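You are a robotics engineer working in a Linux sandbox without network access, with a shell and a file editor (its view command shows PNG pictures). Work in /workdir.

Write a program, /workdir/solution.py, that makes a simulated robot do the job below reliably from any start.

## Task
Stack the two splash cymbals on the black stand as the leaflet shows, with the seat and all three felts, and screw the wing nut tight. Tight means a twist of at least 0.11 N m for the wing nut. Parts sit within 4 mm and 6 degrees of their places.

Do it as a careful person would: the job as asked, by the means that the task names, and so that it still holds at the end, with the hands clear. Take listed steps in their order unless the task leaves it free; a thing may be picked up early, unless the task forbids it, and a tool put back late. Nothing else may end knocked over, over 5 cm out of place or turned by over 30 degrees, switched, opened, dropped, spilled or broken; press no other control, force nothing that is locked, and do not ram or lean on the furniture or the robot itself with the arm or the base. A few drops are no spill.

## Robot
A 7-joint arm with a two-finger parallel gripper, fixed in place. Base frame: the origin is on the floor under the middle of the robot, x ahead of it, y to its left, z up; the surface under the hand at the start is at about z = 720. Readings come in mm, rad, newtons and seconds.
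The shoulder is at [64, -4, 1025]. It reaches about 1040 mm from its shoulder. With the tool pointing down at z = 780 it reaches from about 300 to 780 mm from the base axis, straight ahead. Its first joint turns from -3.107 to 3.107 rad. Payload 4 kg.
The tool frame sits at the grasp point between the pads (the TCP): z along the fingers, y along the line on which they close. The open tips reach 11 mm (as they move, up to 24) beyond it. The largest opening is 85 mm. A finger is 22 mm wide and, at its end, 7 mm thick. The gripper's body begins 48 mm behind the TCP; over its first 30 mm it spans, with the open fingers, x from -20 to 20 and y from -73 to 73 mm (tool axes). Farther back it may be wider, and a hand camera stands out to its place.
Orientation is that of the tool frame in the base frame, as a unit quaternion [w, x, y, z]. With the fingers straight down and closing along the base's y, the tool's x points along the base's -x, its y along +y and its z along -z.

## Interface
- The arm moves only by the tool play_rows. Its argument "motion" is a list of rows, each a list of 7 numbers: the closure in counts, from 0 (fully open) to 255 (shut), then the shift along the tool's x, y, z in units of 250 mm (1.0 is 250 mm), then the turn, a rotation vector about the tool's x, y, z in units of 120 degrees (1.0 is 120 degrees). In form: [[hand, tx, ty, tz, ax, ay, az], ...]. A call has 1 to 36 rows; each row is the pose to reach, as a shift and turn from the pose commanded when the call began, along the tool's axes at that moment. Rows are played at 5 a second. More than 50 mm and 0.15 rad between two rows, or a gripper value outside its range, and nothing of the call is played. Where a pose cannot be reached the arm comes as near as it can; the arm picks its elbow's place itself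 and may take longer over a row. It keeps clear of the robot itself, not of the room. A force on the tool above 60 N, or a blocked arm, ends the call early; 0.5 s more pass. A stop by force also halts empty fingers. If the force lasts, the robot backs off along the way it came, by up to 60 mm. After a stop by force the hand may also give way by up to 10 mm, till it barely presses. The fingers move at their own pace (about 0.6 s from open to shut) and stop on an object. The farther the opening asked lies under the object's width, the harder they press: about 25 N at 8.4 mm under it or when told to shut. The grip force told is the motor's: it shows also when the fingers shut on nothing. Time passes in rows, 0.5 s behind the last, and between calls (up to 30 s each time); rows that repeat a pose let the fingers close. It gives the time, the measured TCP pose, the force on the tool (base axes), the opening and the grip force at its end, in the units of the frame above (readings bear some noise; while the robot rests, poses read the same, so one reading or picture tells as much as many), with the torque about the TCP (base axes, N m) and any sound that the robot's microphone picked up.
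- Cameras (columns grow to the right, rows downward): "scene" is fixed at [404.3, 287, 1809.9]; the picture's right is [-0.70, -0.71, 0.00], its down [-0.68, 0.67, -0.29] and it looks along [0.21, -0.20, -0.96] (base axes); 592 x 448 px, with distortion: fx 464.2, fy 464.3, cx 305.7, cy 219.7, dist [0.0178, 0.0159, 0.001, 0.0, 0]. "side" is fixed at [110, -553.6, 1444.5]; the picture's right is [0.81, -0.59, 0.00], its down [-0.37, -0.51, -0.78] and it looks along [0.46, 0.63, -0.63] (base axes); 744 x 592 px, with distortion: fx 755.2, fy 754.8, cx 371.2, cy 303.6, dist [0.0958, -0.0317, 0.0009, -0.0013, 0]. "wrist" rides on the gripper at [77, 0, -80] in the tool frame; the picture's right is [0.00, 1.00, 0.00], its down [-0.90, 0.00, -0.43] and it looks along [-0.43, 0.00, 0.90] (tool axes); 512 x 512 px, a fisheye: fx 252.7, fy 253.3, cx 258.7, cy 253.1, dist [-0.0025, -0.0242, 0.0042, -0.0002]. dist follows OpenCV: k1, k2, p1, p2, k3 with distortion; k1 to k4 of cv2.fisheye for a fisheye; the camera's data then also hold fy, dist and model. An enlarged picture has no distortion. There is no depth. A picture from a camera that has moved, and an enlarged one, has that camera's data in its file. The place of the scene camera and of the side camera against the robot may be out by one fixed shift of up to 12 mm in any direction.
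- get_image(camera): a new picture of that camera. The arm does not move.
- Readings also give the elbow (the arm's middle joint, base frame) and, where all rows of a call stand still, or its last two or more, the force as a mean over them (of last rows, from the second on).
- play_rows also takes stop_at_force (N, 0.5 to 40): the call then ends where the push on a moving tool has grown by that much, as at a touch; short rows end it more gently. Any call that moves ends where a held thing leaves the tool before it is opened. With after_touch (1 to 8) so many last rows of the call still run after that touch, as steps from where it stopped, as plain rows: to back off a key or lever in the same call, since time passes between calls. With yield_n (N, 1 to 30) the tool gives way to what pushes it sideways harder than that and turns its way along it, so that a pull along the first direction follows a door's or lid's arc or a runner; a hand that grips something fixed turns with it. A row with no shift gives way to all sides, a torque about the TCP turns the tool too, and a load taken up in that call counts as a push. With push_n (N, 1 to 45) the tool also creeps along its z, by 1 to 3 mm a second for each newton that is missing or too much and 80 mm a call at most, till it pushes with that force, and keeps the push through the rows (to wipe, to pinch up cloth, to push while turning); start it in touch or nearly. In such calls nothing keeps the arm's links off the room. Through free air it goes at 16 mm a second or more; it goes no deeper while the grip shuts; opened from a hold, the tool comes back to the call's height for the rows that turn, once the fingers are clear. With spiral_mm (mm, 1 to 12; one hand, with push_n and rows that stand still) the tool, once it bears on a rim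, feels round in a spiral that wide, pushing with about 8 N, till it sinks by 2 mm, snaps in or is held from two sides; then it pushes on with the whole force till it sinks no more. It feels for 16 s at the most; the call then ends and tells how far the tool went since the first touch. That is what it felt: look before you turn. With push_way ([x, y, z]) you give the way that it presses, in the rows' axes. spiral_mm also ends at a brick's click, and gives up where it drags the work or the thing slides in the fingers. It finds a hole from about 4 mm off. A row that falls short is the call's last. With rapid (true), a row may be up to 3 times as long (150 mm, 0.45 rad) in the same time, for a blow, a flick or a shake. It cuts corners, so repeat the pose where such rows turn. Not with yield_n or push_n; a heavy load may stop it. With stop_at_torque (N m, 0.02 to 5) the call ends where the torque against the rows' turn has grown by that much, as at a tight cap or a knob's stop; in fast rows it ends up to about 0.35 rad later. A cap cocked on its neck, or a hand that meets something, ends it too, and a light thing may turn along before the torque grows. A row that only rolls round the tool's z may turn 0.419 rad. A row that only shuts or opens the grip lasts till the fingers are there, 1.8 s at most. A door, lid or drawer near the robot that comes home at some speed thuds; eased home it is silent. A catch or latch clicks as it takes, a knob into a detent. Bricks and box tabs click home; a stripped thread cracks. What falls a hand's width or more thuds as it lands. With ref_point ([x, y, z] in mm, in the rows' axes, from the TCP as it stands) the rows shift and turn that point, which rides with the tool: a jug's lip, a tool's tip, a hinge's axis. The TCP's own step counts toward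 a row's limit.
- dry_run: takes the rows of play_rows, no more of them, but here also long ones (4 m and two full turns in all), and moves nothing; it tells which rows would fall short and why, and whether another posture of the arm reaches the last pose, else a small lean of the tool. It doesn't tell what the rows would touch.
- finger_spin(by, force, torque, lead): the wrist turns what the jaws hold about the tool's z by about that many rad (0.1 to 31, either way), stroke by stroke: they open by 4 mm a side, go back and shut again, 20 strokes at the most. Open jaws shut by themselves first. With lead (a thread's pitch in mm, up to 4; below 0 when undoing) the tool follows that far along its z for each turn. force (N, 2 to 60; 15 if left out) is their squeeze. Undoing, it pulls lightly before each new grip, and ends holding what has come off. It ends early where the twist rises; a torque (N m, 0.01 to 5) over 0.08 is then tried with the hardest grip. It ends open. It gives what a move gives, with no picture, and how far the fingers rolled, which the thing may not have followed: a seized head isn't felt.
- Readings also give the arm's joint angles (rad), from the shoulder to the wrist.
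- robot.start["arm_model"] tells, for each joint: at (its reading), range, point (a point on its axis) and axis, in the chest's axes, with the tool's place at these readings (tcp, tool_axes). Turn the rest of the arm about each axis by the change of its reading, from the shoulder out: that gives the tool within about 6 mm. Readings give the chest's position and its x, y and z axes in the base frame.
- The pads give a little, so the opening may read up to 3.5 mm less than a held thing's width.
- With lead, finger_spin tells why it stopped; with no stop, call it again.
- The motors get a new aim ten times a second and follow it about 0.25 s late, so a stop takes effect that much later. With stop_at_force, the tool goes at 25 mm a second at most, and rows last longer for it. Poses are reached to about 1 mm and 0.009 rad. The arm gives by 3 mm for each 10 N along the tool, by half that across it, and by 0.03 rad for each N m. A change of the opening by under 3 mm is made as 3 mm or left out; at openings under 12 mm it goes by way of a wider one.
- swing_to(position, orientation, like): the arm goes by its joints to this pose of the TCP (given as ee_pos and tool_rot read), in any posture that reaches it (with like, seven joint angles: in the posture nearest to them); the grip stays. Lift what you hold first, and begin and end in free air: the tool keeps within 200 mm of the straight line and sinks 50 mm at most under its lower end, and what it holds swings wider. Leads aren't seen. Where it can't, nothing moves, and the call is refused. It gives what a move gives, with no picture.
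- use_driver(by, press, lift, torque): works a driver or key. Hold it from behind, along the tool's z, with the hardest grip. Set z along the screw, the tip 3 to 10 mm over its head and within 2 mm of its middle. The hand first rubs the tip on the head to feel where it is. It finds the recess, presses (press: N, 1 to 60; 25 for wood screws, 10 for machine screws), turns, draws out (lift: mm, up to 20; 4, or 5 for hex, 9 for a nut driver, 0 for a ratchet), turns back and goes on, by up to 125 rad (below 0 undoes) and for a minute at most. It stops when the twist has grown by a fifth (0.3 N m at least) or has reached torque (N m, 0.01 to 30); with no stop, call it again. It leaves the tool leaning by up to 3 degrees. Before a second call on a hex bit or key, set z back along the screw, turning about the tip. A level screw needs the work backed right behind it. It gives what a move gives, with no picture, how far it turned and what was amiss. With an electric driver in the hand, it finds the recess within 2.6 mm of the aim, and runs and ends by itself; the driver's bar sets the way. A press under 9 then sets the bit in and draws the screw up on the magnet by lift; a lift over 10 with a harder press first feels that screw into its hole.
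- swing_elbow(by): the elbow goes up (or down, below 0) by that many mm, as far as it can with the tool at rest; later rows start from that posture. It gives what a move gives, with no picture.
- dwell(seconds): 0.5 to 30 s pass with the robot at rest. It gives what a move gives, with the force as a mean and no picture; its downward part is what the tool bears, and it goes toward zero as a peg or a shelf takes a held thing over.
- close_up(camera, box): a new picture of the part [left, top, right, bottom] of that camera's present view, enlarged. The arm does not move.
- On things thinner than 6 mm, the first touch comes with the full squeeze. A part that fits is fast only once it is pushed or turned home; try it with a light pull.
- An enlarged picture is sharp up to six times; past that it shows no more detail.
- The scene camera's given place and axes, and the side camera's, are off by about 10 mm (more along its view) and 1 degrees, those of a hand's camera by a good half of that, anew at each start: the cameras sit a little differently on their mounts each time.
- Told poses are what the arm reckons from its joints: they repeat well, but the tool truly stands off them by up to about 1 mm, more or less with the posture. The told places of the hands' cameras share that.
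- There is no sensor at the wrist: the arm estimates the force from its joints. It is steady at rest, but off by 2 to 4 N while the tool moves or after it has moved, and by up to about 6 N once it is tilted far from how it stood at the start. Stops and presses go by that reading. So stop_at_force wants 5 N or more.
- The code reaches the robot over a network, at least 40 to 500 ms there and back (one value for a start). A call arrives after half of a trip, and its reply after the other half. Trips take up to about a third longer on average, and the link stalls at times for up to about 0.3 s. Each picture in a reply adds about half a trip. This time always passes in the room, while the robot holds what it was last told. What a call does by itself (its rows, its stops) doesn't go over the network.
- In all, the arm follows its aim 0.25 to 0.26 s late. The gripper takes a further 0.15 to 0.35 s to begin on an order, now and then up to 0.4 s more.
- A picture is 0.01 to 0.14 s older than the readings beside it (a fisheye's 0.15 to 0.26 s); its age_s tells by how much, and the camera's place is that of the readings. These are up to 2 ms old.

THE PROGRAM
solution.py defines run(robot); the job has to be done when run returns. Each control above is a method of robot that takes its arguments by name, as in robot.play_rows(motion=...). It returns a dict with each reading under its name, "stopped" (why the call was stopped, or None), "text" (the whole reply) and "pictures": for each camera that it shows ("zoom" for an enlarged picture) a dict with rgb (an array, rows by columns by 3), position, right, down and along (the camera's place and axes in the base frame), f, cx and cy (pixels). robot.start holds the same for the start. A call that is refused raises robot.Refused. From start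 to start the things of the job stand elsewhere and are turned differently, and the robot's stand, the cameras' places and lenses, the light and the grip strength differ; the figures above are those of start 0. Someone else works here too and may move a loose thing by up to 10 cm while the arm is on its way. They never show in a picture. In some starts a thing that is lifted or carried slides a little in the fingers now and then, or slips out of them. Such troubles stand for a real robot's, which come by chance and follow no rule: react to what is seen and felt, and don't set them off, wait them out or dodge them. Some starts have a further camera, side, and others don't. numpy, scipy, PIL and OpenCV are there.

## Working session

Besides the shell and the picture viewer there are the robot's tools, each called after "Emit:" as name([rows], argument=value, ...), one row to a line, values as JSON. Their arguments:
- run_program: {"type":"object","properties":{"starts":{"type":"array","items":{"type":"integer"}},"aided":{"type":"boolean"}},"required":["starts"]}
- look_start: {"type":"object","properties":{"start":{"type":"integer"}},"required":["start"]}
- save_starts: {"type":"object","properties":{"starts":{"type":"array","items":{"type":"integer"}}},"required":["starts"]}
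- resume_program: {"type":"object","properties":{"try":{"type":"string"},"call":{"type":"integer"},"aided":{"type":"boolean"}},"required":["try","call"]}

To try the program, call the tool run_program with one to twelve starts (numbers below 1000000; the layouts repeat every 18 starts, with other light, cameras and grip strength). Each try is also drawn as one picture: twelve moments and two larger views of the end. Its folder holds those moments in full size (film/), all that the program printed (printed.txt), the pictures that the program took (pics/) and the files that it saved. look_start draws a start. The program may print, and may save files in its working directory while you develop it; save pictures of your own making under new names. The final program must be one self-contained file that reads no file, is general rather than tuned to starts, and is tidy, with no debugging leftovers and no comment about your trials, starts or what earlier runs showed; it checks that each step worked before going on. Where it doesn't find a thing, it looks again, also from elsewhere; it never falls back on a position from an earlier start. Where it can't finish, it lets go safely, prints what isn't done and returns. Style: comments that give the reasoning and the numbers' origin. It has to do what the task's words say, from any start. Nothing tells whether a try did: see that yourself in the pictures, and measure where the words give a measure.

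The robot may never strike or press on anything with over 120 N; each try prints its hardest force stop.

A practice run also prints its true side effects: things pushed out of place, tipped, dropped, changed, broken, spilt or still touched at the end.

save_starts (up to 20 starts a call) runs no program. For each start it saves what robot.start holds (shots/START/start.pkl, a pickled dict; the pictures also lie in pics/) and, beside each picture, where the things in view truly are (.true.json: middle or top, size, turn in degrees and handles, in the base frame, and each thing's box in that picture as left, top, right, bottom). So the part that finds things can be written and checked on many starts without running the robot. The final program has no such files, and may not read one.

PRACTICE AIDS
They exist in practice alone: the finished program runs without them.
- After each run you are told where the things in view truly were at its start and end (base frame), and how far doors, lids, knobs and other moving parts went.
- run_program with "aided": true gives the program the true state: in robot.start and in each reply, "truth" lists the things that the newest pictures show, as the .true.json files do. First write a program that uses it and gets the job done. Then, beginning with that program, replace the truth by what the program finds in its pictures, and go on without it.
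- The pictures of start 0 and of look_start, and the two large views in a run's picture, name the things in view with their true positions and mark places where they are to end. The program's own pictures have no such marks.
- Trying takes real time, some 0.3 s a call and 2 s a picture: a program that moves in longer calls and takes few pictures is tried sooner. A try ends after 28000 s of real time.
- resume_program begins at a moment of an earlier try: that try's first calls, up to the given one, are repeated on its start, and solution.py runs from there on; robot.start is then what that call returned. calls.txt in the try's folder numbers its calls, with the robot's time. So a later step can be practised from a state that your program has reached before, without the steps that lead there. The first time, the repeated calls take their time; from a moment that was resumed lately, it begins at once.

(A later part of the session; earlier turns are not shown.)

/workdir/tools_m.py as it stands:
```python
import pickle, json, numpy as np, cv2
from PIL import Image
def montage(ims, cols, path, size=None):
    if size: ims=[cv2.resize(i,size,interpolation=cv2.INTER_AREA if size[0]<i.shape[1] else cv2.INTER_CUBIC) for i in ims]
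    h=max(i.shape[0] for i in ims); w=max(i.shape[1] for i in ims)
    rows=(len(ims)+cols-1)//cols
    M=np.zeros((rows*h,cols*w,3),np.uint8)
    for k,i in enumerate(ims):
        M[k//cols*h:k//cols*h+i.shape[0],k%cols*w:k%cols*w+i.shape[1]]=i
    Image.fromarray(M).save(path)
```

View /workdir/tmp/a.png

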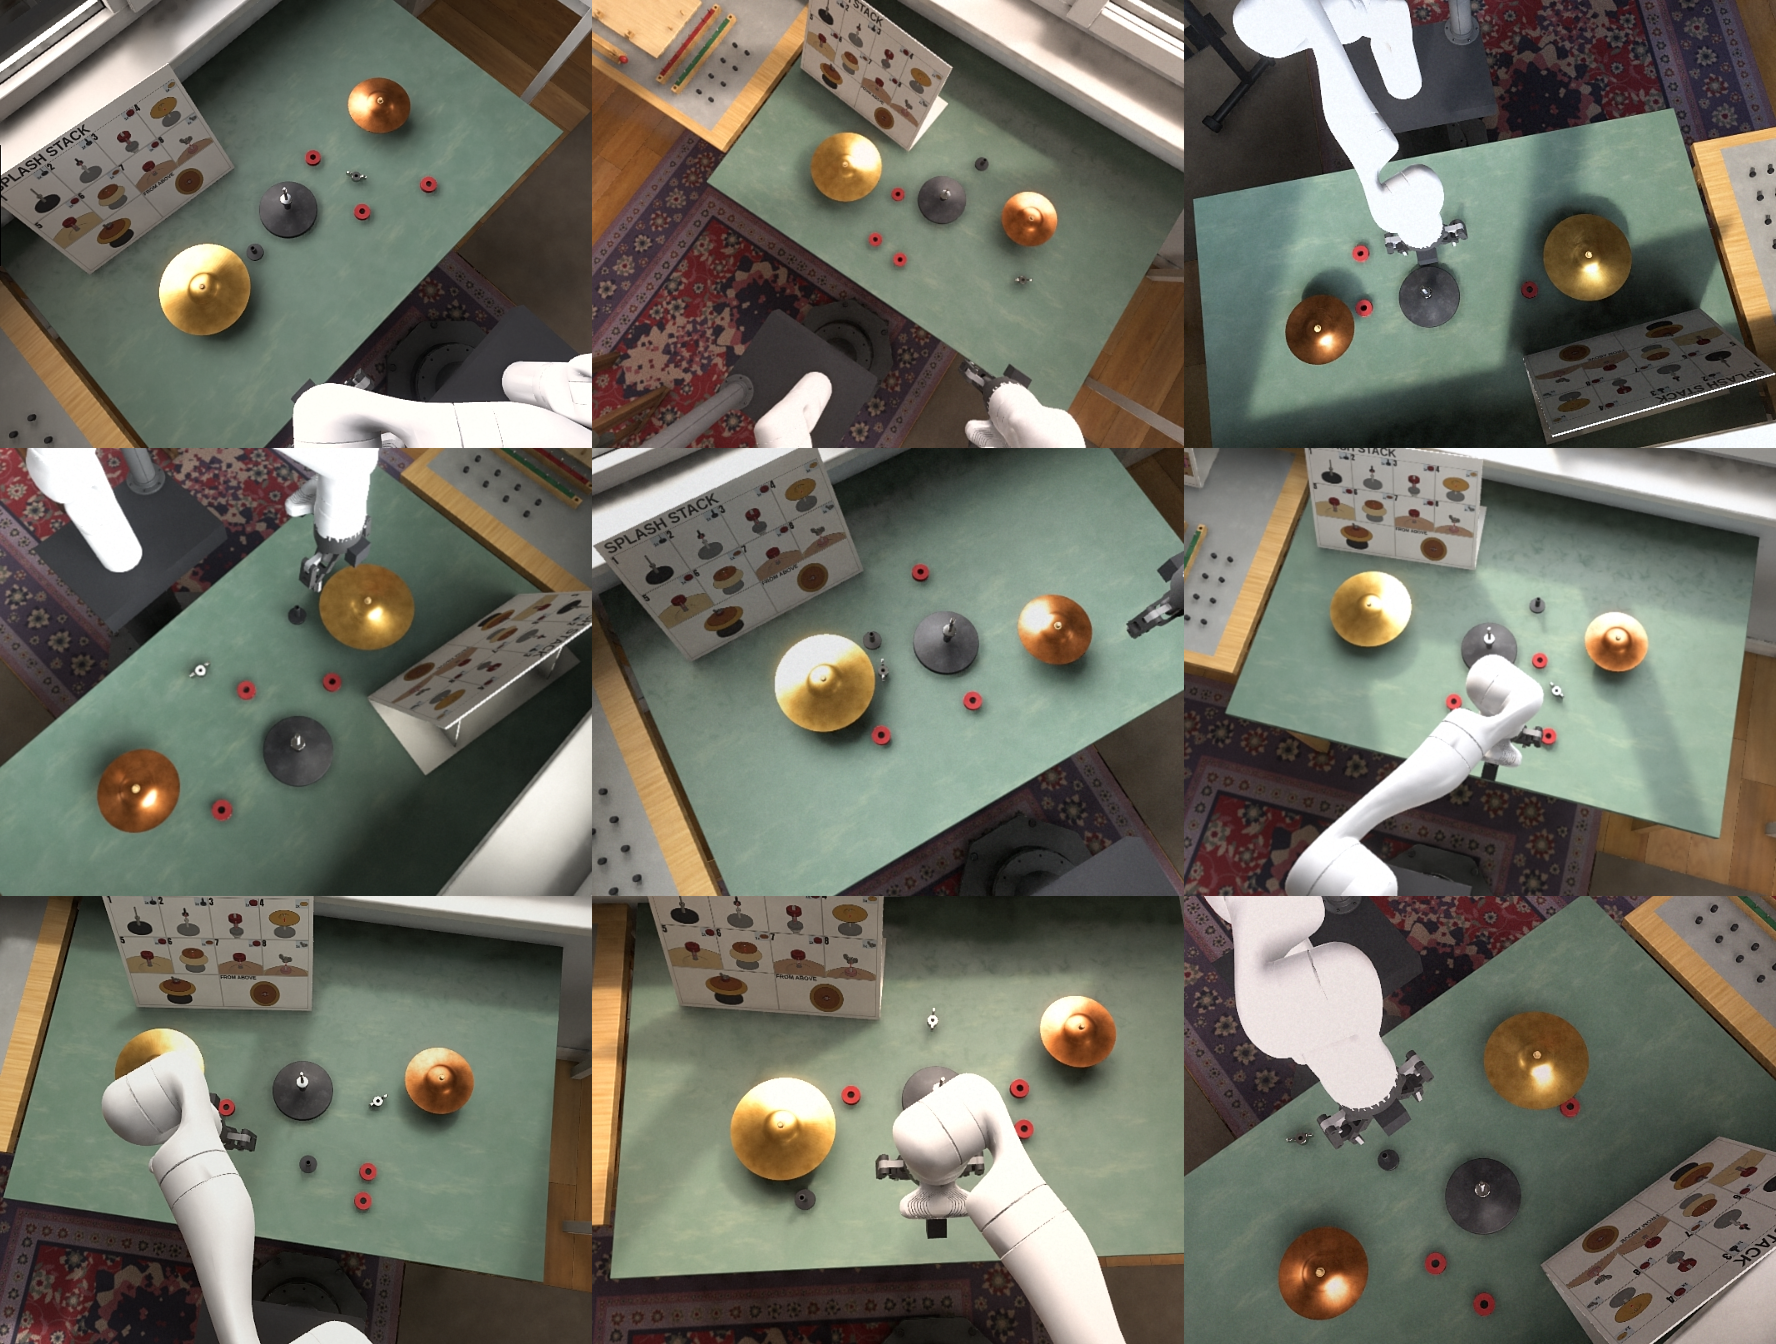

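View /workdir/tmp/b.png

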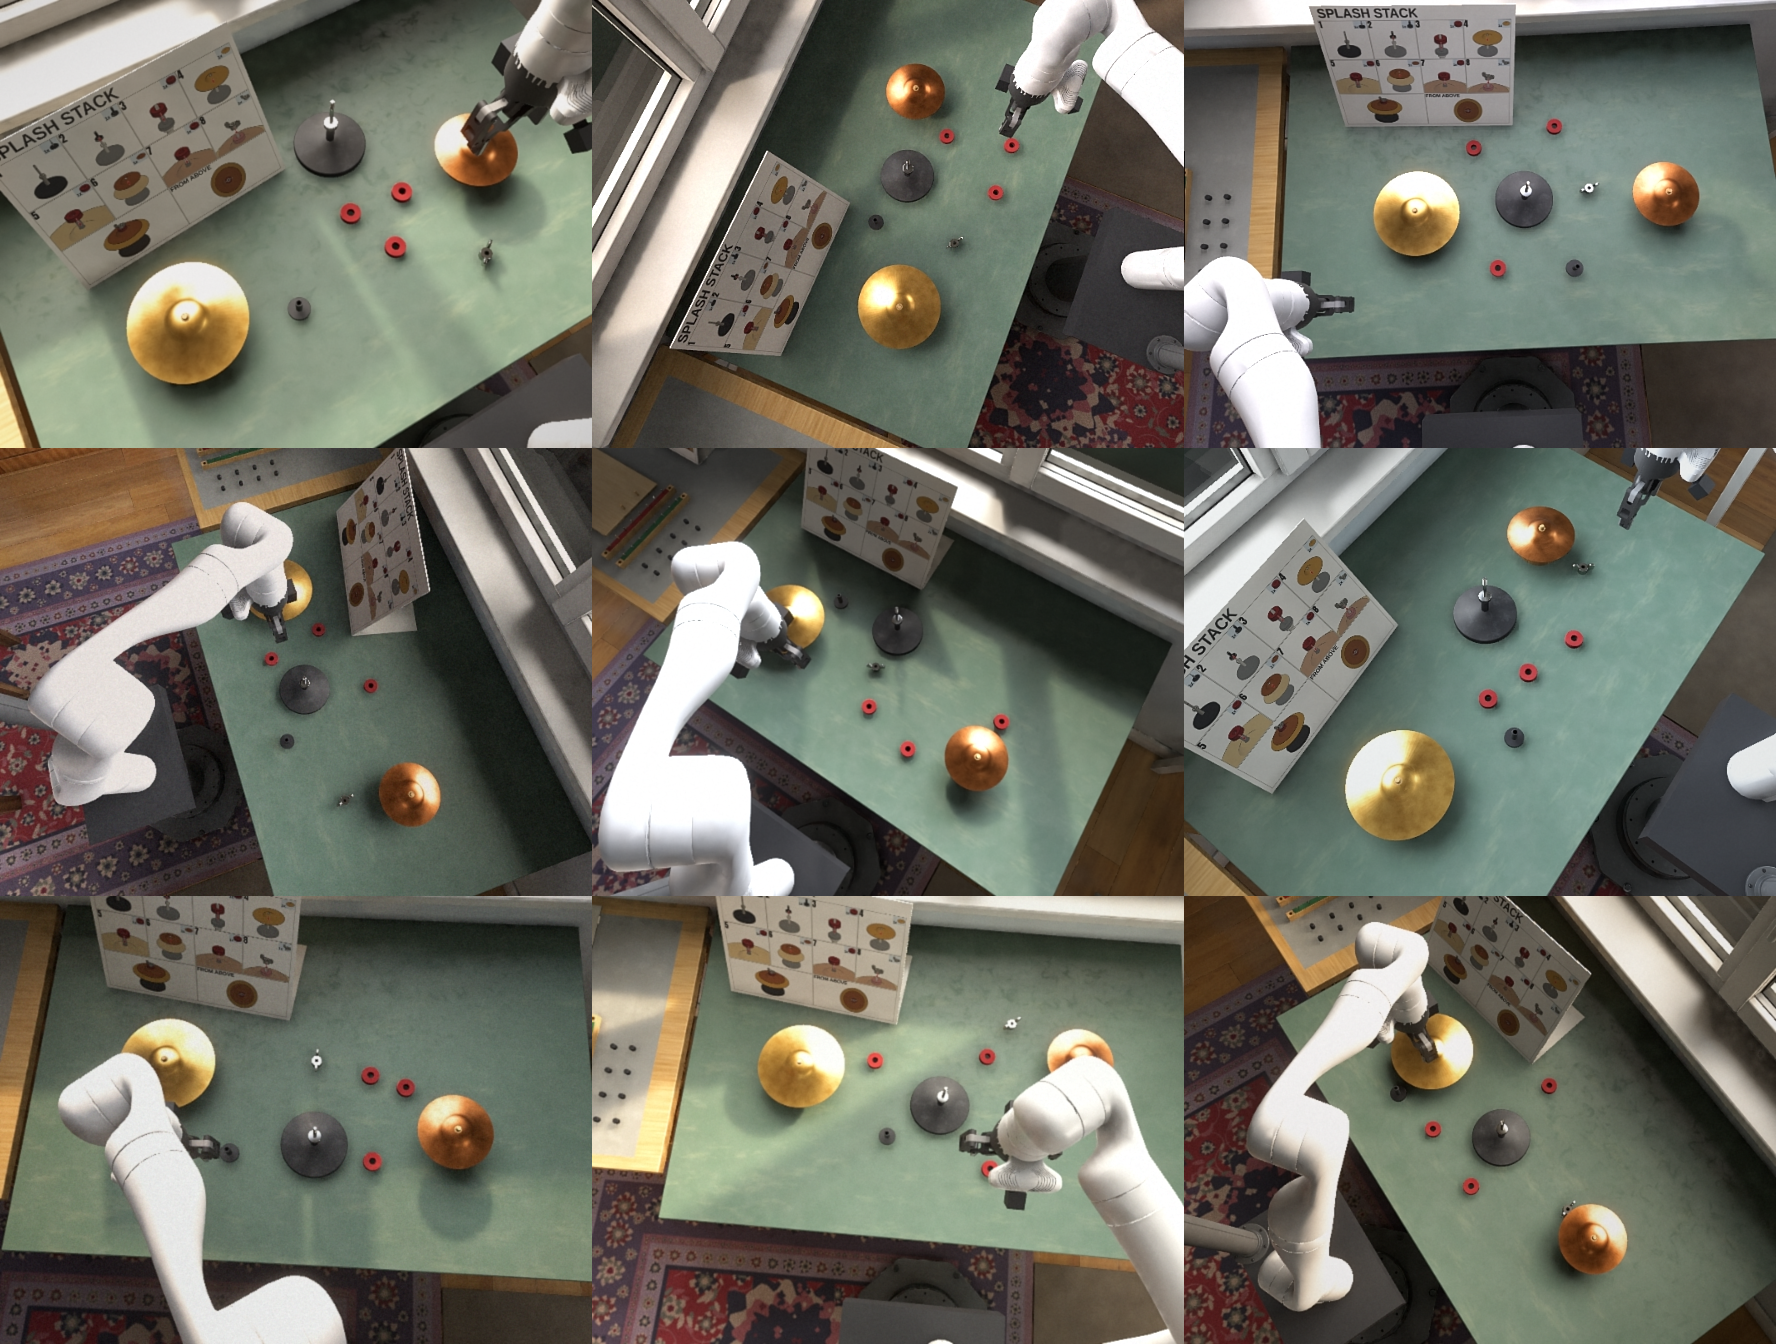

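```bash
cd /workdir; cat > solution.py <<'E'
from PIL import Image
def run(robot):
    def z(cam, box, name):
        r=robot.close_up(camera=cam, box=box)
        p=r['pictures']['zoom']
        Image.fromarray(p['rgb']).save(name+'.png')
        print(name,{k:(v if k!='rgb' else v.shape) for k,v in p.items()}, r['text'][:300])
    z('side',[370,10,630,270],'leaf')
    z('side',[400,30,520,150],'leaf1')
    z('side',[490,70,610,190],'leaf2')
    z('side',[375,100,495,220],'leaf3')
    z('side',[450,140,570,260],'leaf4')
    z('side',[350,230,490,370],'stand')
    z('side',[440,330,560,450],'nut')
    z('side',[560,360,720,520],'small')
    z('side',[255,150,400,295],'large')
E
```

```text
(no output)
```

Emit:
run_program(starts=[0])

```text
start 0: the program ran to its end; ended at 4 s after 9 calls; force stops 0; side effects: none; picture: runs/002_start0/film.png
truly, at the start (base frame, mm): cymbal stand middle [690.0, 80.0, 795.0], turned -91.0 degrees; cymbal seat middle [670.0, 208.0, 743.0], turned -92.0 degrees; cymbal felt middle [495.0, -203.0, 726.0], turned 57.0 degrees; large splash cymbal middle [677.0, 344.0, 780.0], turned -65.0 degrees; cymbal felt middle [743.0, -56.0, 726.0], turned 140.0 degrees; small splash cymbal middle [714.0, -256.0, 781.0], turned -92.0 degrees; cymbal felt middle [561.0, -40.0, 726.0], turned -74.0 degrees; wing nut middle [633.0, -94.0, 732.0], turned -151.0 degrees
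truly, at the end (base frame, mm): cymbal stand middle [690.0, 80.0, 795.0], turned -91.0 degrees; cymbal seat middle [670.0, 208.0, 743.0], turned -92.0 degrees; cymbal felt middle [495.0, -203.0, 726.0], turned 57.0 degrees; large splash cymbal middle [677.0, 344.0, 780.0], turned -65.0 degrees; cymbal felt middle [743.0, -56.0, 726.0], turned 140.0 degrees; small splash cymbal middle [714.0, -256.0, 781.0], turned -92.0 degrees; cymbal felt middle [561.0, -40.0, 726.0], turned -74.0 degrees; wing nut middle [633.0, -94.0, 732.0], turned -151.0 degrees
, cx and cy of its own
leaf1 {'position': array([ 110. , -553.6, 1444.5]), 'right': array([ 0.8066, -0.5911,  0.    ]), 'down': array([-0.3702, -0.5052, -0.7796]), 'along': array([ 0.4608,  0.6288, -0.6263]), 'f': 3775.2, 'cx': -69.3, 'cy': 1353.7, 'age_s': 0.079, 'rgb': (590, 744, 3)} 5.00 times; it has an f, cx and cy of its own
leaf2 {'position': array([ 110. , -553.6, 1444.5]), 'right': array([ 0.8066, -0.5911,  0.    ]), 'down': array([-0.3702, -0.5052, -0.7796]), 'along': array([ 0.4608,  0.6288, -0.6263]), 'f': 3749.3, 'cx': -507.8, 'cy': 1149.2, 'age_s': 0.074, 'rgb': (590, 744, 3)} 4.96 times; it has an f, cx and cy of its own
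leaf3 {'position': array([ 110. , -553.6, 1444.5]), 'right': array([ 0.8066, -0.5911,  0.    ]), 'down': array([-0.3702, -0.5052, -0.7796]), 'along': array([ 0.4608,  0.6288, -0.6263]), 'f': 3741.5, 'cx': 56.7, 'cy': 1003.1, 'age_s': 0.079, 'rgb': (590, 744, 3)} 4.95 times; it has an f, cx and cy of its own
leaf4 {'position': array([ 110. , -553.6, 1444.5]), 'right': array([ 0.8066, -0.5911,  0.    ]), 'down': array([-0.3702, -0.5052, -0.7796]), 'along': array([ 0.4608,  0.6288, -0.6263]), 'f': 3728.7, 'cx': -310.0, 'cy': 804.4, 'age_s': 0.071, 'rgb': (590, 744, 3)} 4.94 times; it has an f, cx and cy of its own
stand {'position': array([ 110. , -553.6, 1444.5]), 'right': array([ 0.8066, -0.5911,  0.    ]), 'down': array([-0.3702, -0.5052, -0.7796]), 'along': array([ 0.4608,  0.6288, -0.6263]), 'f': 3185.1, 'cx': 166.5, 'cy': 310.2, 'age_s': 0.076, 'rgb': (590, 744, 3)} 4.22 times; it has an f, cx and cy of its own
nut {'position': array([ 110. , -553.6, 1444.5]), 'right': array([ 0.8066, -0.5911,  0.    ]), 'down': array([-0.3702, -0.5052, -0.7796]), 'along': array([ 0.4608,  0.6288, -0.6263]), 'f': 3726.2, 'cx': -260.8, 'cy': -129.4, 'age_s': 0.078, 'rgb': (590, 744, 3)} 4.93 times; it has an f, cx and cy of its own
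small {'position': array([ 110. , -553.6, 1444.5]), 'right': array([ 0.8066, -0.5911,  0.    ]), 'down': array([-0.3702, -0.5052, -0.7796]), 'along': array([ 0.4608,  0.6288, -0.6263]), 'f': 2812.9, 'cx': -614.2, 'cy': -206.1, 'age_s': 0.08, 'rgb': (590, 744, 3)} 3.72 times; it has an f, cx and cy of its own
large {'position': array([ 110. , -553.6, 1444.5]), 'right': array([ 0.8066, -0.5911,  0.    ]), 'down': array([-0.3702, -0.5052, -0.7796]), 'along': array([ 0.4608,  0.6288, -0.6263]), 'f': 3082.2, 'cx': 549.6, 'cy': 625.1, 'age_s': 0.081, 'rgb': (590, 744, 3)} 4.08 times; it has an f, cx and cy of its own
```

```bash
cd /workdir; ls -R runs/002_start0 | head -50; python3 -c "
from tools_m import *
L=lambda n: np.array(Image.open('runs/002_start0/'+n+'.png'))
montage([L(n) for n in ['leaf1','leaf2','leaf3','leaf4']],2,'tmp/a.png')
montage([L(n) for n in ['stand','nut','small','large']],2,'tmp/b.png')
"
```

```text
runs/002_start0:
calls.txt
film
film.png
large.png
leaf.png
leaf1.png
leaf2.png
leaf3.png
leaf4.png
nut.png
pics
printed.txt
small.png
solution.py
stand.png

runs/002_start0/film:
00_0s.png
01_0s.png
02_0s.png
03_0s.png
04_0s.png
05_0s.png
06_4s.png
07_4s.png
08_4s.png
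09_4s.png
10_4s.png
11_4s.png

runs/002_start0/pics:
000_scene.json
000_scene.png
000_side.json
000_side.png
000_wrist.json
000_wrist.png
001_zoom.json
001_zoom.png
002_zoom.json
002_zoom.png
003_zoom.json
003_zoom.png
004_zoom.json
004_zoom.png
005_zoom.json
005_zoom.png
006_zoom.json
006_zoom.png
```

View /workdir/tmp/a.png

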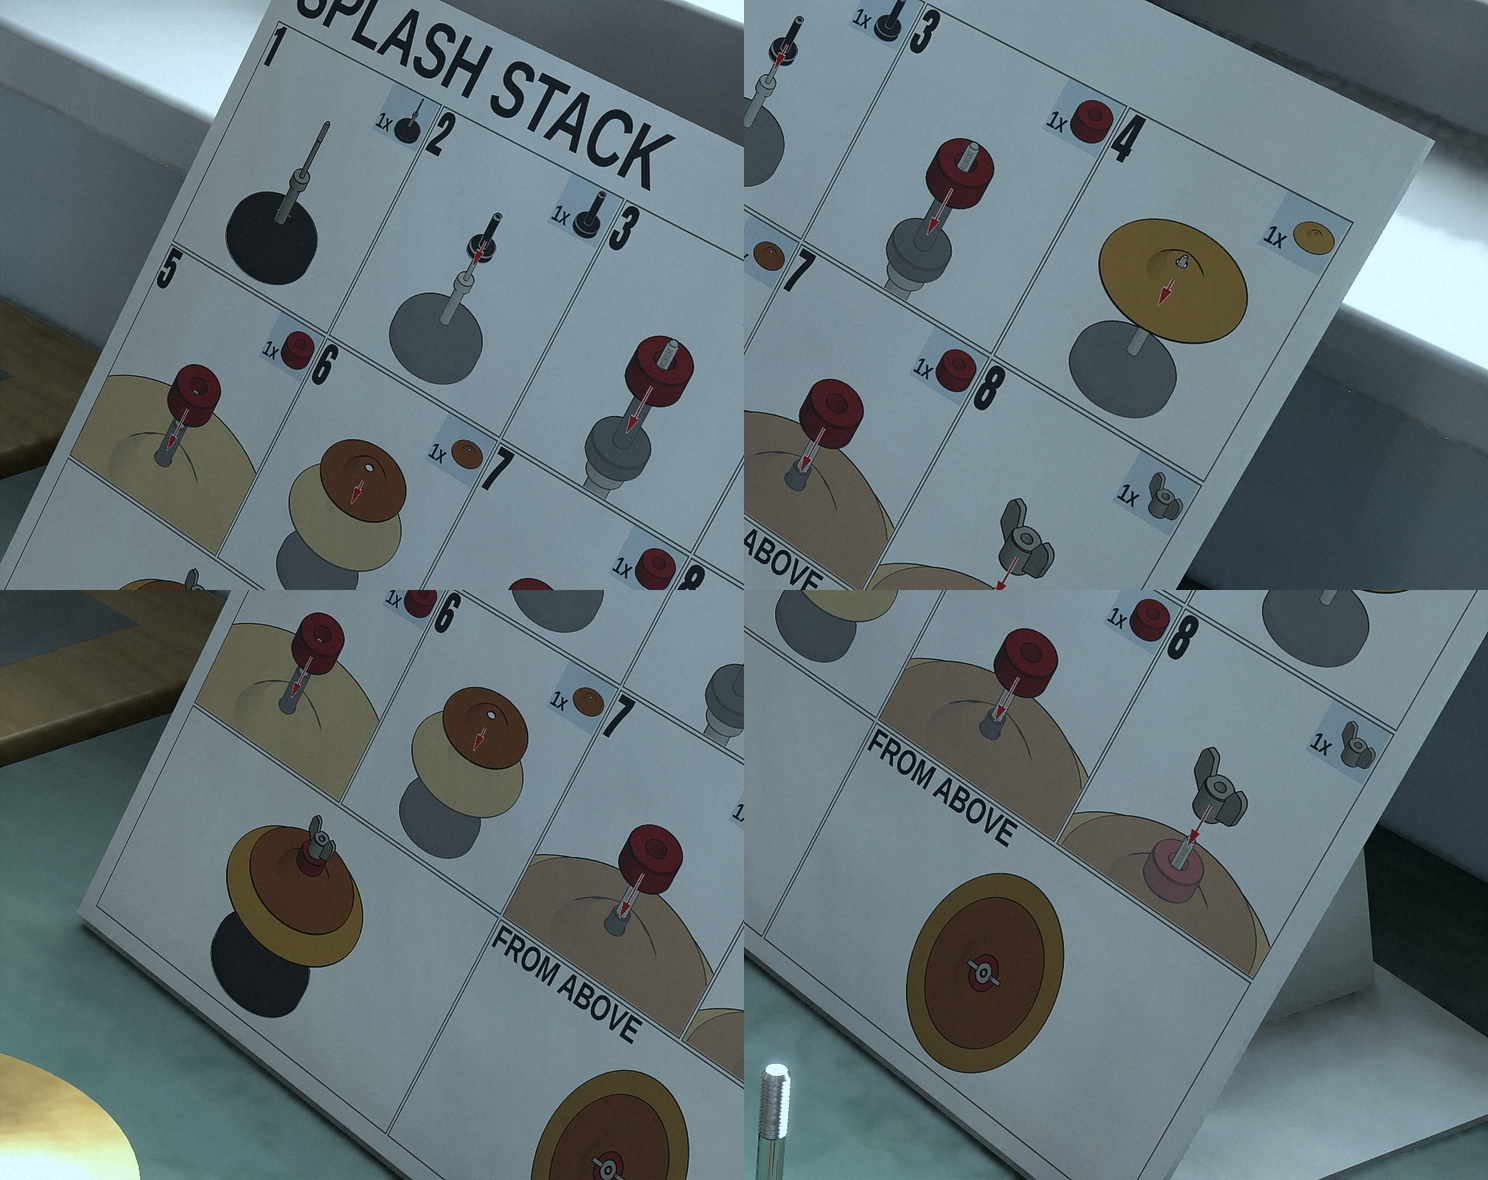

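View /workdir/tmp/b.png

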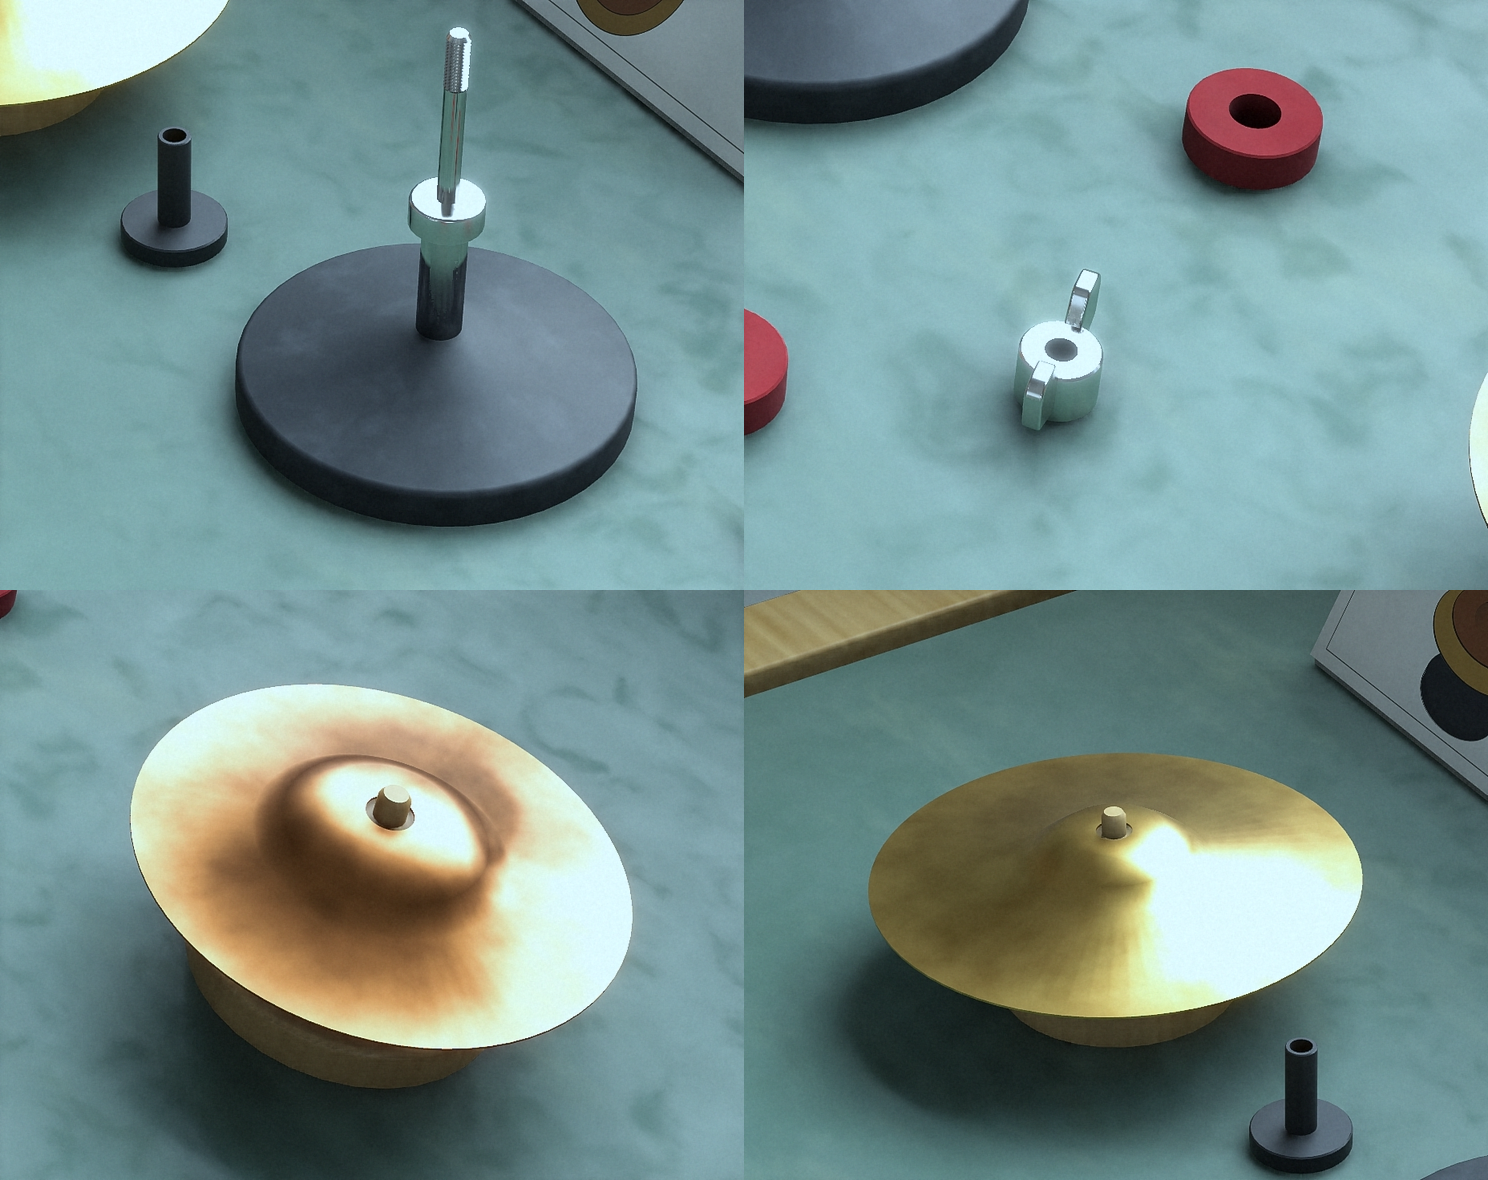

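```bash
cd /workdir; cat > lib0.py <<'E'
import numpy as np, cv2, pickle
from PIL import Image
from scipy.spatial.transform import Rotation as Rot
np.set_printoptions(precision=2, suppress=True, linewidth=160)
def quat2R(q): return Rot.from_quat([q[1],q[2],q[3],q[0]]).as_matrix()
def R2quat(R):
    x,y,z,w=Rot.from_matrix(R).as_quat(); return [float(w),float(x),float(y),float(z)]
def Rz(a): return Rot.from_euler('z',a,degrees=True).as_matrix()
def Ry(a): return Rot.from_euler('y',a,degrees=True).as_matrix()
def Rx(a): return Rot.from_euler('x',a,degrees=True).as_matrix()
DOWN=np.diag([-1.,1,-1])
def tool(az=0,tilt=0,roll=0): return Rz(az)@Ry(-tilt)@DOWN@Rz(roll)
def counts(w): return float(np.clip(255*(1-w/85.),0,255))
class Arm:
    def __init__(s,robot):
        s.r=robot; s.take(robot.start); s.g=0.; s.n=0
    def take(s,d):
        s.last=d; s.p=np.array(d['ee_pos'],float); s.R=quat2R(d['tool_rot']); return d
    def show(s,tag=''):
        d=s.last
        print(tag,'t',d['t'],'p',s.p,'F',d['contact_force'],'T',d['torque'],'w',d['gripper_width'],d['gripper_force'],'stop',d['stopped'])
    def row(s,p,R,g):
        return [float(g)]+list(s.R.T@(p-s.p)/250)+list(Rot.from_matrix(s.R.T@R).as_rotvec()/np.radians(120))
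    def move(s,p,R=None,g=None,step=40,ang=0.12,hold=0,**kw):
        p=np.array(p,float); R=s.R if R is None else R
        if g is not None: s.g=g
        while True:
            rv=Rot.from_matrix(s.R.T@R).as_rotvec()
            n=max(1,int(np.ceil(max(np.linalg.norm(p-s.p)/step,np.linalg.norm(rv)/ang))))
            m=min(n,36-hold)
            rows=[s.row(s.p+(p-s.p)*k/n,s.R@Rot.from_rotvec(rv*k/n).as_matrix(),s.g) for k in range(1,m+1)]
            if m==n: rows+=[rows[-1]]*hold
            d=s.take(s.r.play_rows(motion=[[float(v) for v in r] for r in rows],**kw))
            if m==n or d['stopped']: return d
    def grip(s,g,n=4):
        s.g=g
        return s.take(s.r.play_rows(motion=[[float(g),0,0,0,0,0,0]]*n))
    def pic(s,cam,name=None,box=None):
        if box is None: p=s.r.get_image(camera=cam)['pictures'][cam]
        else: p=s.r.close_up(camera=cam,box=[int(round(b)) for b in box])['pictures']['zoom']
        p=dict(p); p['tcp']=s.p.copy(); p['R']=s.R.copy()
        if name:
            Image.fromarray(p['rgb']).save(name+'.png'); pickle.dump(p,open(name+'.pkl','wb'))
        return p
    def zoom_at(s,cam,X,half,name=None):
        c=s.r.start['pictures'][cam]
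        if cam=='wrist': c=wristcam(c,s.r.start,s.p,s.R)
        u,v=project(c,X)
        H,W=c['rgb'].shape[:2]
        return s.pic(cam,name,[max(0,u-half),max(0,v-half),min(W,u+half),min(H,v+half)])
def wristcam(c,start,p,R):
    p0=np.array(start['ee_pos']); R0=quat2R(start['tool_rot']); D=R@R0.T
    c=dict(c); c['position']=p+D@(c['position']-p0)
    for k in ('right','down','along'): c[k]=D@c[k]
    return c
def project(c,X):
    X=np.array(X,float); d=X-c['position']
    x,y,z=d@c['right'],d@c['down'],d@c['along']
    if c.get('model')=='fisheye':
        r=np.hypot(x,y); th=np.arctan2(r,z); k=c['dist']
        td=th*(1+k[0]*th**2+k[1]*th**4+k[2]*th**6+k[3]*th**8); a=x*td/np.maximum(r,1e-9); b=y*td/np.maximum(r,1e-9)
    else:
        a,b=x/z,y/z
        if 'dist' in c:
            k1,k2,p1,p2,k3=c['dist']; r2=a*a+b*b; s=1+k1*r2+k2*r2*r2+k3*r2**3
            a,b=a*s+2*p1*a*b+p2*(r2+2*a*a), b*s+p1*(r2+2*b*b)+2*p2*a*b
    return np.stack([c['f']*a+c['cx'],c.get('fy',c['f'])*b+c['cy']],-1)
E
cat > exp.py <<'E'
def run(robot):
    a=Arm(robot)
    R=tool(30,45)
    d=a.move([540,265,900],R); a.show('a'); print(d['text']); print(d.keys(), d['pictures'].keys())
    a.move([555,273,783],R); a.show('b'); print(a.last['joint angles'])
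    a.pic('wrist','w_large')
    a.zoom_at('wrist',[677,344,775],130,'z_large')
    a.zoom_at('wrist',[677,344,780],55,'z_large_bell')
    a.zoom_at('wrist',[670,208,743],43,'z_seat')
    a.move([555,273,900],R)
    R=tool(0,45)
    a.move([630,80,900],R)
    a.move([620,80,835],R); a.show('c')
    a.pic('wrist','w_stand')
    a.zoom_at('wrist',[690,80,825],75,'z_stand')
    a.move([620,80,900],R)
    R=tool(-25,45)
    a.move([610,-208,900],R)
    a.move([615,-210,783],R); a.show('d')
    a.pic('wrist','w_small')
    a.zoom_at('wrist',[714,-256,775],110,'z_small')
    a.zoom_at('wrist',[714,-256,780],55,'z_small_bell')
    a.zoom_at('wrist',[633,-94,732],43,'z_nut')
    a.pic('side','s_side'); a.pic('scene','s_scene')
E
cat lib0.py exp.py > solution.py
```

```text
(no output)
```

Emit:
run_program(starts=[0])

```text
start 0: the program ran to its end; ended at 21 s after 20 calls; force stops 0; side effects: none; picture: runs/003_start0/film.png
truly, at the start (base frame, mm): cymbal stand middle [690.0, 80.0, 795.0], turned -91.0 degrees; cymbal seat middle [670.0, 208.0, 743.0], turned -92.0 degrees; cymbal felt middle [495.0, -203.0, 726.0], turned 57.0 degrees; large splash cymbal middle [677.0, 344.0, 780.0], turned -65.0 degrees; cymbal felt middle [743.0, -56.0, 726.0], turned 140.0 degrees; small splash cymbal middle [714.0, -256.0, 781.0], turned -92.0 degrees; cymbal felt middle [561.0, -40.0, 726.0], turned -74.0 degrees; wing nut middle [633.0, -94.0, 732.0], turned -151.0 degrees
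truly, at the end (base frame, mm): cymbal stand middle [690.0, 80.0, 795.0], turned -91.0 degrees; cymbal seat middle [670.0, 208.0, 743.0], turned -92.0 degrees; cymbal felt middle [495.0, -203.0, 726.0], turned 57.0 degrees; large splash cymbal middle [677.0, 344.0, 780.0], turned -65.0 degrees; cymbal felt middle [743.0, -56.0, 726.0], turned 140.0 degrees; small splash cymbal middle [714.0, -256.0, 781.0], turned -92.0 degrees; cymbal felt middle [561.0, -40.0, 726.0], turned -74.0 degrees; wing nut middle [633.0, -94.0, 732.0], turned -151.0 degrees; cymbal rest middle [714.0, -256.0, 760.0], turned -92.0 degrees
a t 2.6 p [539.9 265.4 900.3] F [-2.3, 0.5, 0.2] T [-0.53, -0.4, -0.4] w 85.2 0.0 stop None
t: 2.6
ee_pos: [539.9, 265.4, 900.3]
tool_rot: [0.37, -0.24, 0.892, 0.101]
contact_force: [-2.3, 0.5, 0.2]
torque: [-0.53, -0.4, -0.4]
gripper_width: 85.2
gripper_force: 0.0
joint angles: [0.845, 0.494, 0.48, 2.225, 0.632, -0.41, 2.468]
elbow: [198.9, 147.2, 1393.9]
joints allow a turn about the tool's z of: [6.283, -1.92]
chest position: [0.2, -0.1, 1024.8]
chest axes: [[1.0, 0.0, 0.0], [0.0, 1.0, 0.0], [0.0, 0.0, 1.0]]
dict_keys(['stopped', 'text', 't', 'ee_pos', 'tool_rot', 'contact_force', 'torque', 'gripper_width', 'gripper_force', 'joint angles', 'elbow', "joints allow a turn about the tool's z of", 'chest position', 'chest axes', 'pictures']) dict_keys([])
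b t 3.8 p [555.2 271.9 782.1] F [-1.1, 0.3, 2.1] T [-0.57, 0.18, -0.38] w 85.2 0.1 stop None
[0.86, 0.878, 0.525, 2.213, 0.431, -0.756, 2.541]
c t 11.0 p [620.4  79.4 835.3] F [-1.2, -0.8, 2.6] T [-0.24, 0.02, -0.05] w 85.2 0.2 stop None
d t 18.6 p [ 614.2 -211.   783.9] F [-0.8, -1.4, 1.7] T [-0.13, 0.35, 0.25] w 85.2 0.1 stop None
```

```bash
cd /workdir; python3 -c "
from tools_m import *
L=lambda n: np.array(Image.open('runs/003_start0/'+n+'.png'))
montage([L(n) for n in ['w_large','z_large','z_large_bell','w_small','z_small','z_small_bell','w_stand','z_stand','z_seat']],3,'tmp/a.png')
for n in ['z_large','z_seat']:
    p=pickle.load(open('runs/003_start0/'+n+'.pkl','rb')); print({k:(v if k!='rgb' else v.shape) for k,v in p.items()})
"
```

```text
{'position': array([459.1, 215.4, 783.8]), 'right': array([-0.5031,  0.8642,  0.0028]), 'down': array([0.2897, 0.1656, 0.9426]), 'along': array([ 0.8141,  0.4751, -0.3338]), 'f': 317.5, 'cx': 252.3, 'cy': 89.2, 'age_s': 0.212, 'rgb': (512, 512, 3), 'tcp': array([555.2, 271.9, 782.1]), 'R': array([[-0.61114193, -0.50271651,  0.61137685],
       [-0.35329105,  0.86444748,  0.35765346],
       [-0.70830147,  0.00258306, -0.70590534]])}
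{'position': array([459.2, 215.5, 784.2]), 'right': array([-0.5031,  0.8641,  0.003 ]), 'down': array([0.2895, 0.1653, 0.9428]), 'along': array([ 0.8142,  0.4752, -0.3335]), 'f': 982.0, 'cx': 908.2, 'cy': 130.9, 'age_s': 0.208, 'rgb': (512, 512, 3), 'tcp': array([555.2, 271.9, 782.1]), 'R': array([[-0.61114193, -0.50271651,  0.61137685],
       [-0.35329105,  0.86444748,  0.35765346],
       [-0.70830147,  0.00258306, -0.70590534]])}
```

View /workdir/tmp/a.png

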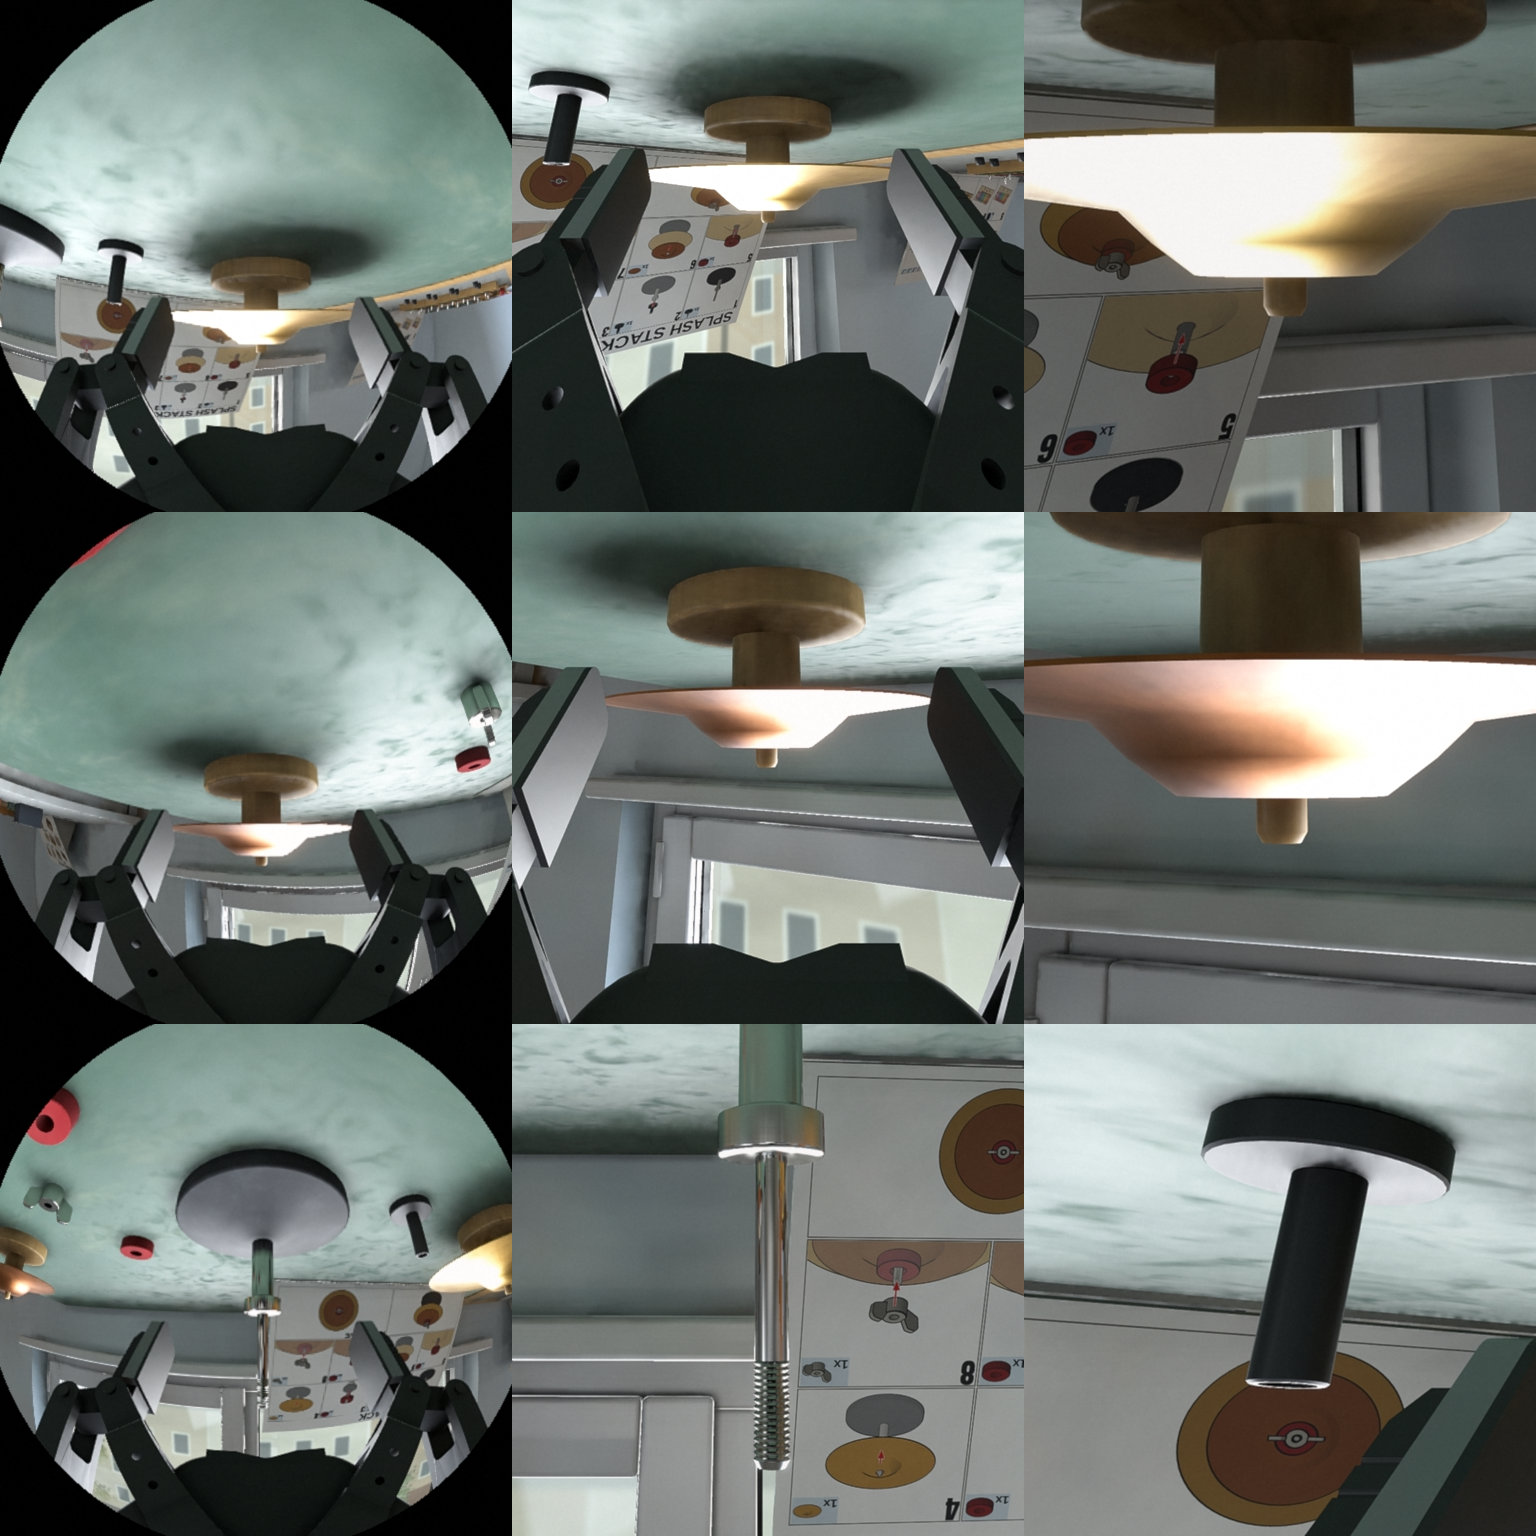

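```bash
cd /workdir; cat > meas.py <<'E'
from lib0 import *
from tools_m import *
def rect(p,C,hw,z0,z1,s):
    d=np.array(C[:2])-p['position'][:2]; d/=np.linalg.norm(d); e=np.array([d[1],-d[0],0])
    U,Z=np.meshgrid(np.arange(-hw,hw,1/s),np.arange(z1,z0,-1/s))
    X=np.array([C[0],C[1],0])+U[...,None]*e+Z[...,None]*np.array([0,0,1.])
    uv=project(p,X).astype(np.float32)
    im=cv2.remap(p['rgb'],uv[...,0],uv[...,1],cv2.INTER_CUBIC)
    for z in range(int(np.ceil(z0/10)*10),z1,10):
        cv2.line(im,(0,int((z1-z)*s)),(im.shape[1],int((z1-z)*s)),(255,0,255),1); cv2.putText(im,str(z),(0,int((z1-z)*s)),0,0.4,(255,255,0))
    for u in range(-hw//10*10,hw,10):
        cv2.line(im,(int((u+hw)*s),0),(int((u+hw)*s),im.shape[0]),(255,0,255),1); cv2.putText(im,str(u),(int((u+hw)*s),10),0,0.4,(255,255,0))
    return im
if __name__=='__main__':
    L=lambda n: pickle.load(open('runs/003_start0/'+n+'.pkl','rb'))
    a=rect(L('z_large'),[677,344],110,745,810,6)
    b=rect(L('z_small'),[714,-256],110,745,810,6)
    c=np.hstack([rect(L('z_stand'),[690,80],30,770,880,6),np.vstack([rect(L('z_seat'),[670,208],30,715,770,6),rect(L('z_nut'),[633,-94],30,705,760,6)])])
    Image.fromarray(np.vstack([a,b])).save('tmp/a.png'); Image.fromarray(c).save('tmp/b.png')
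E
python3 meas.py
```

```text
(no output)
```

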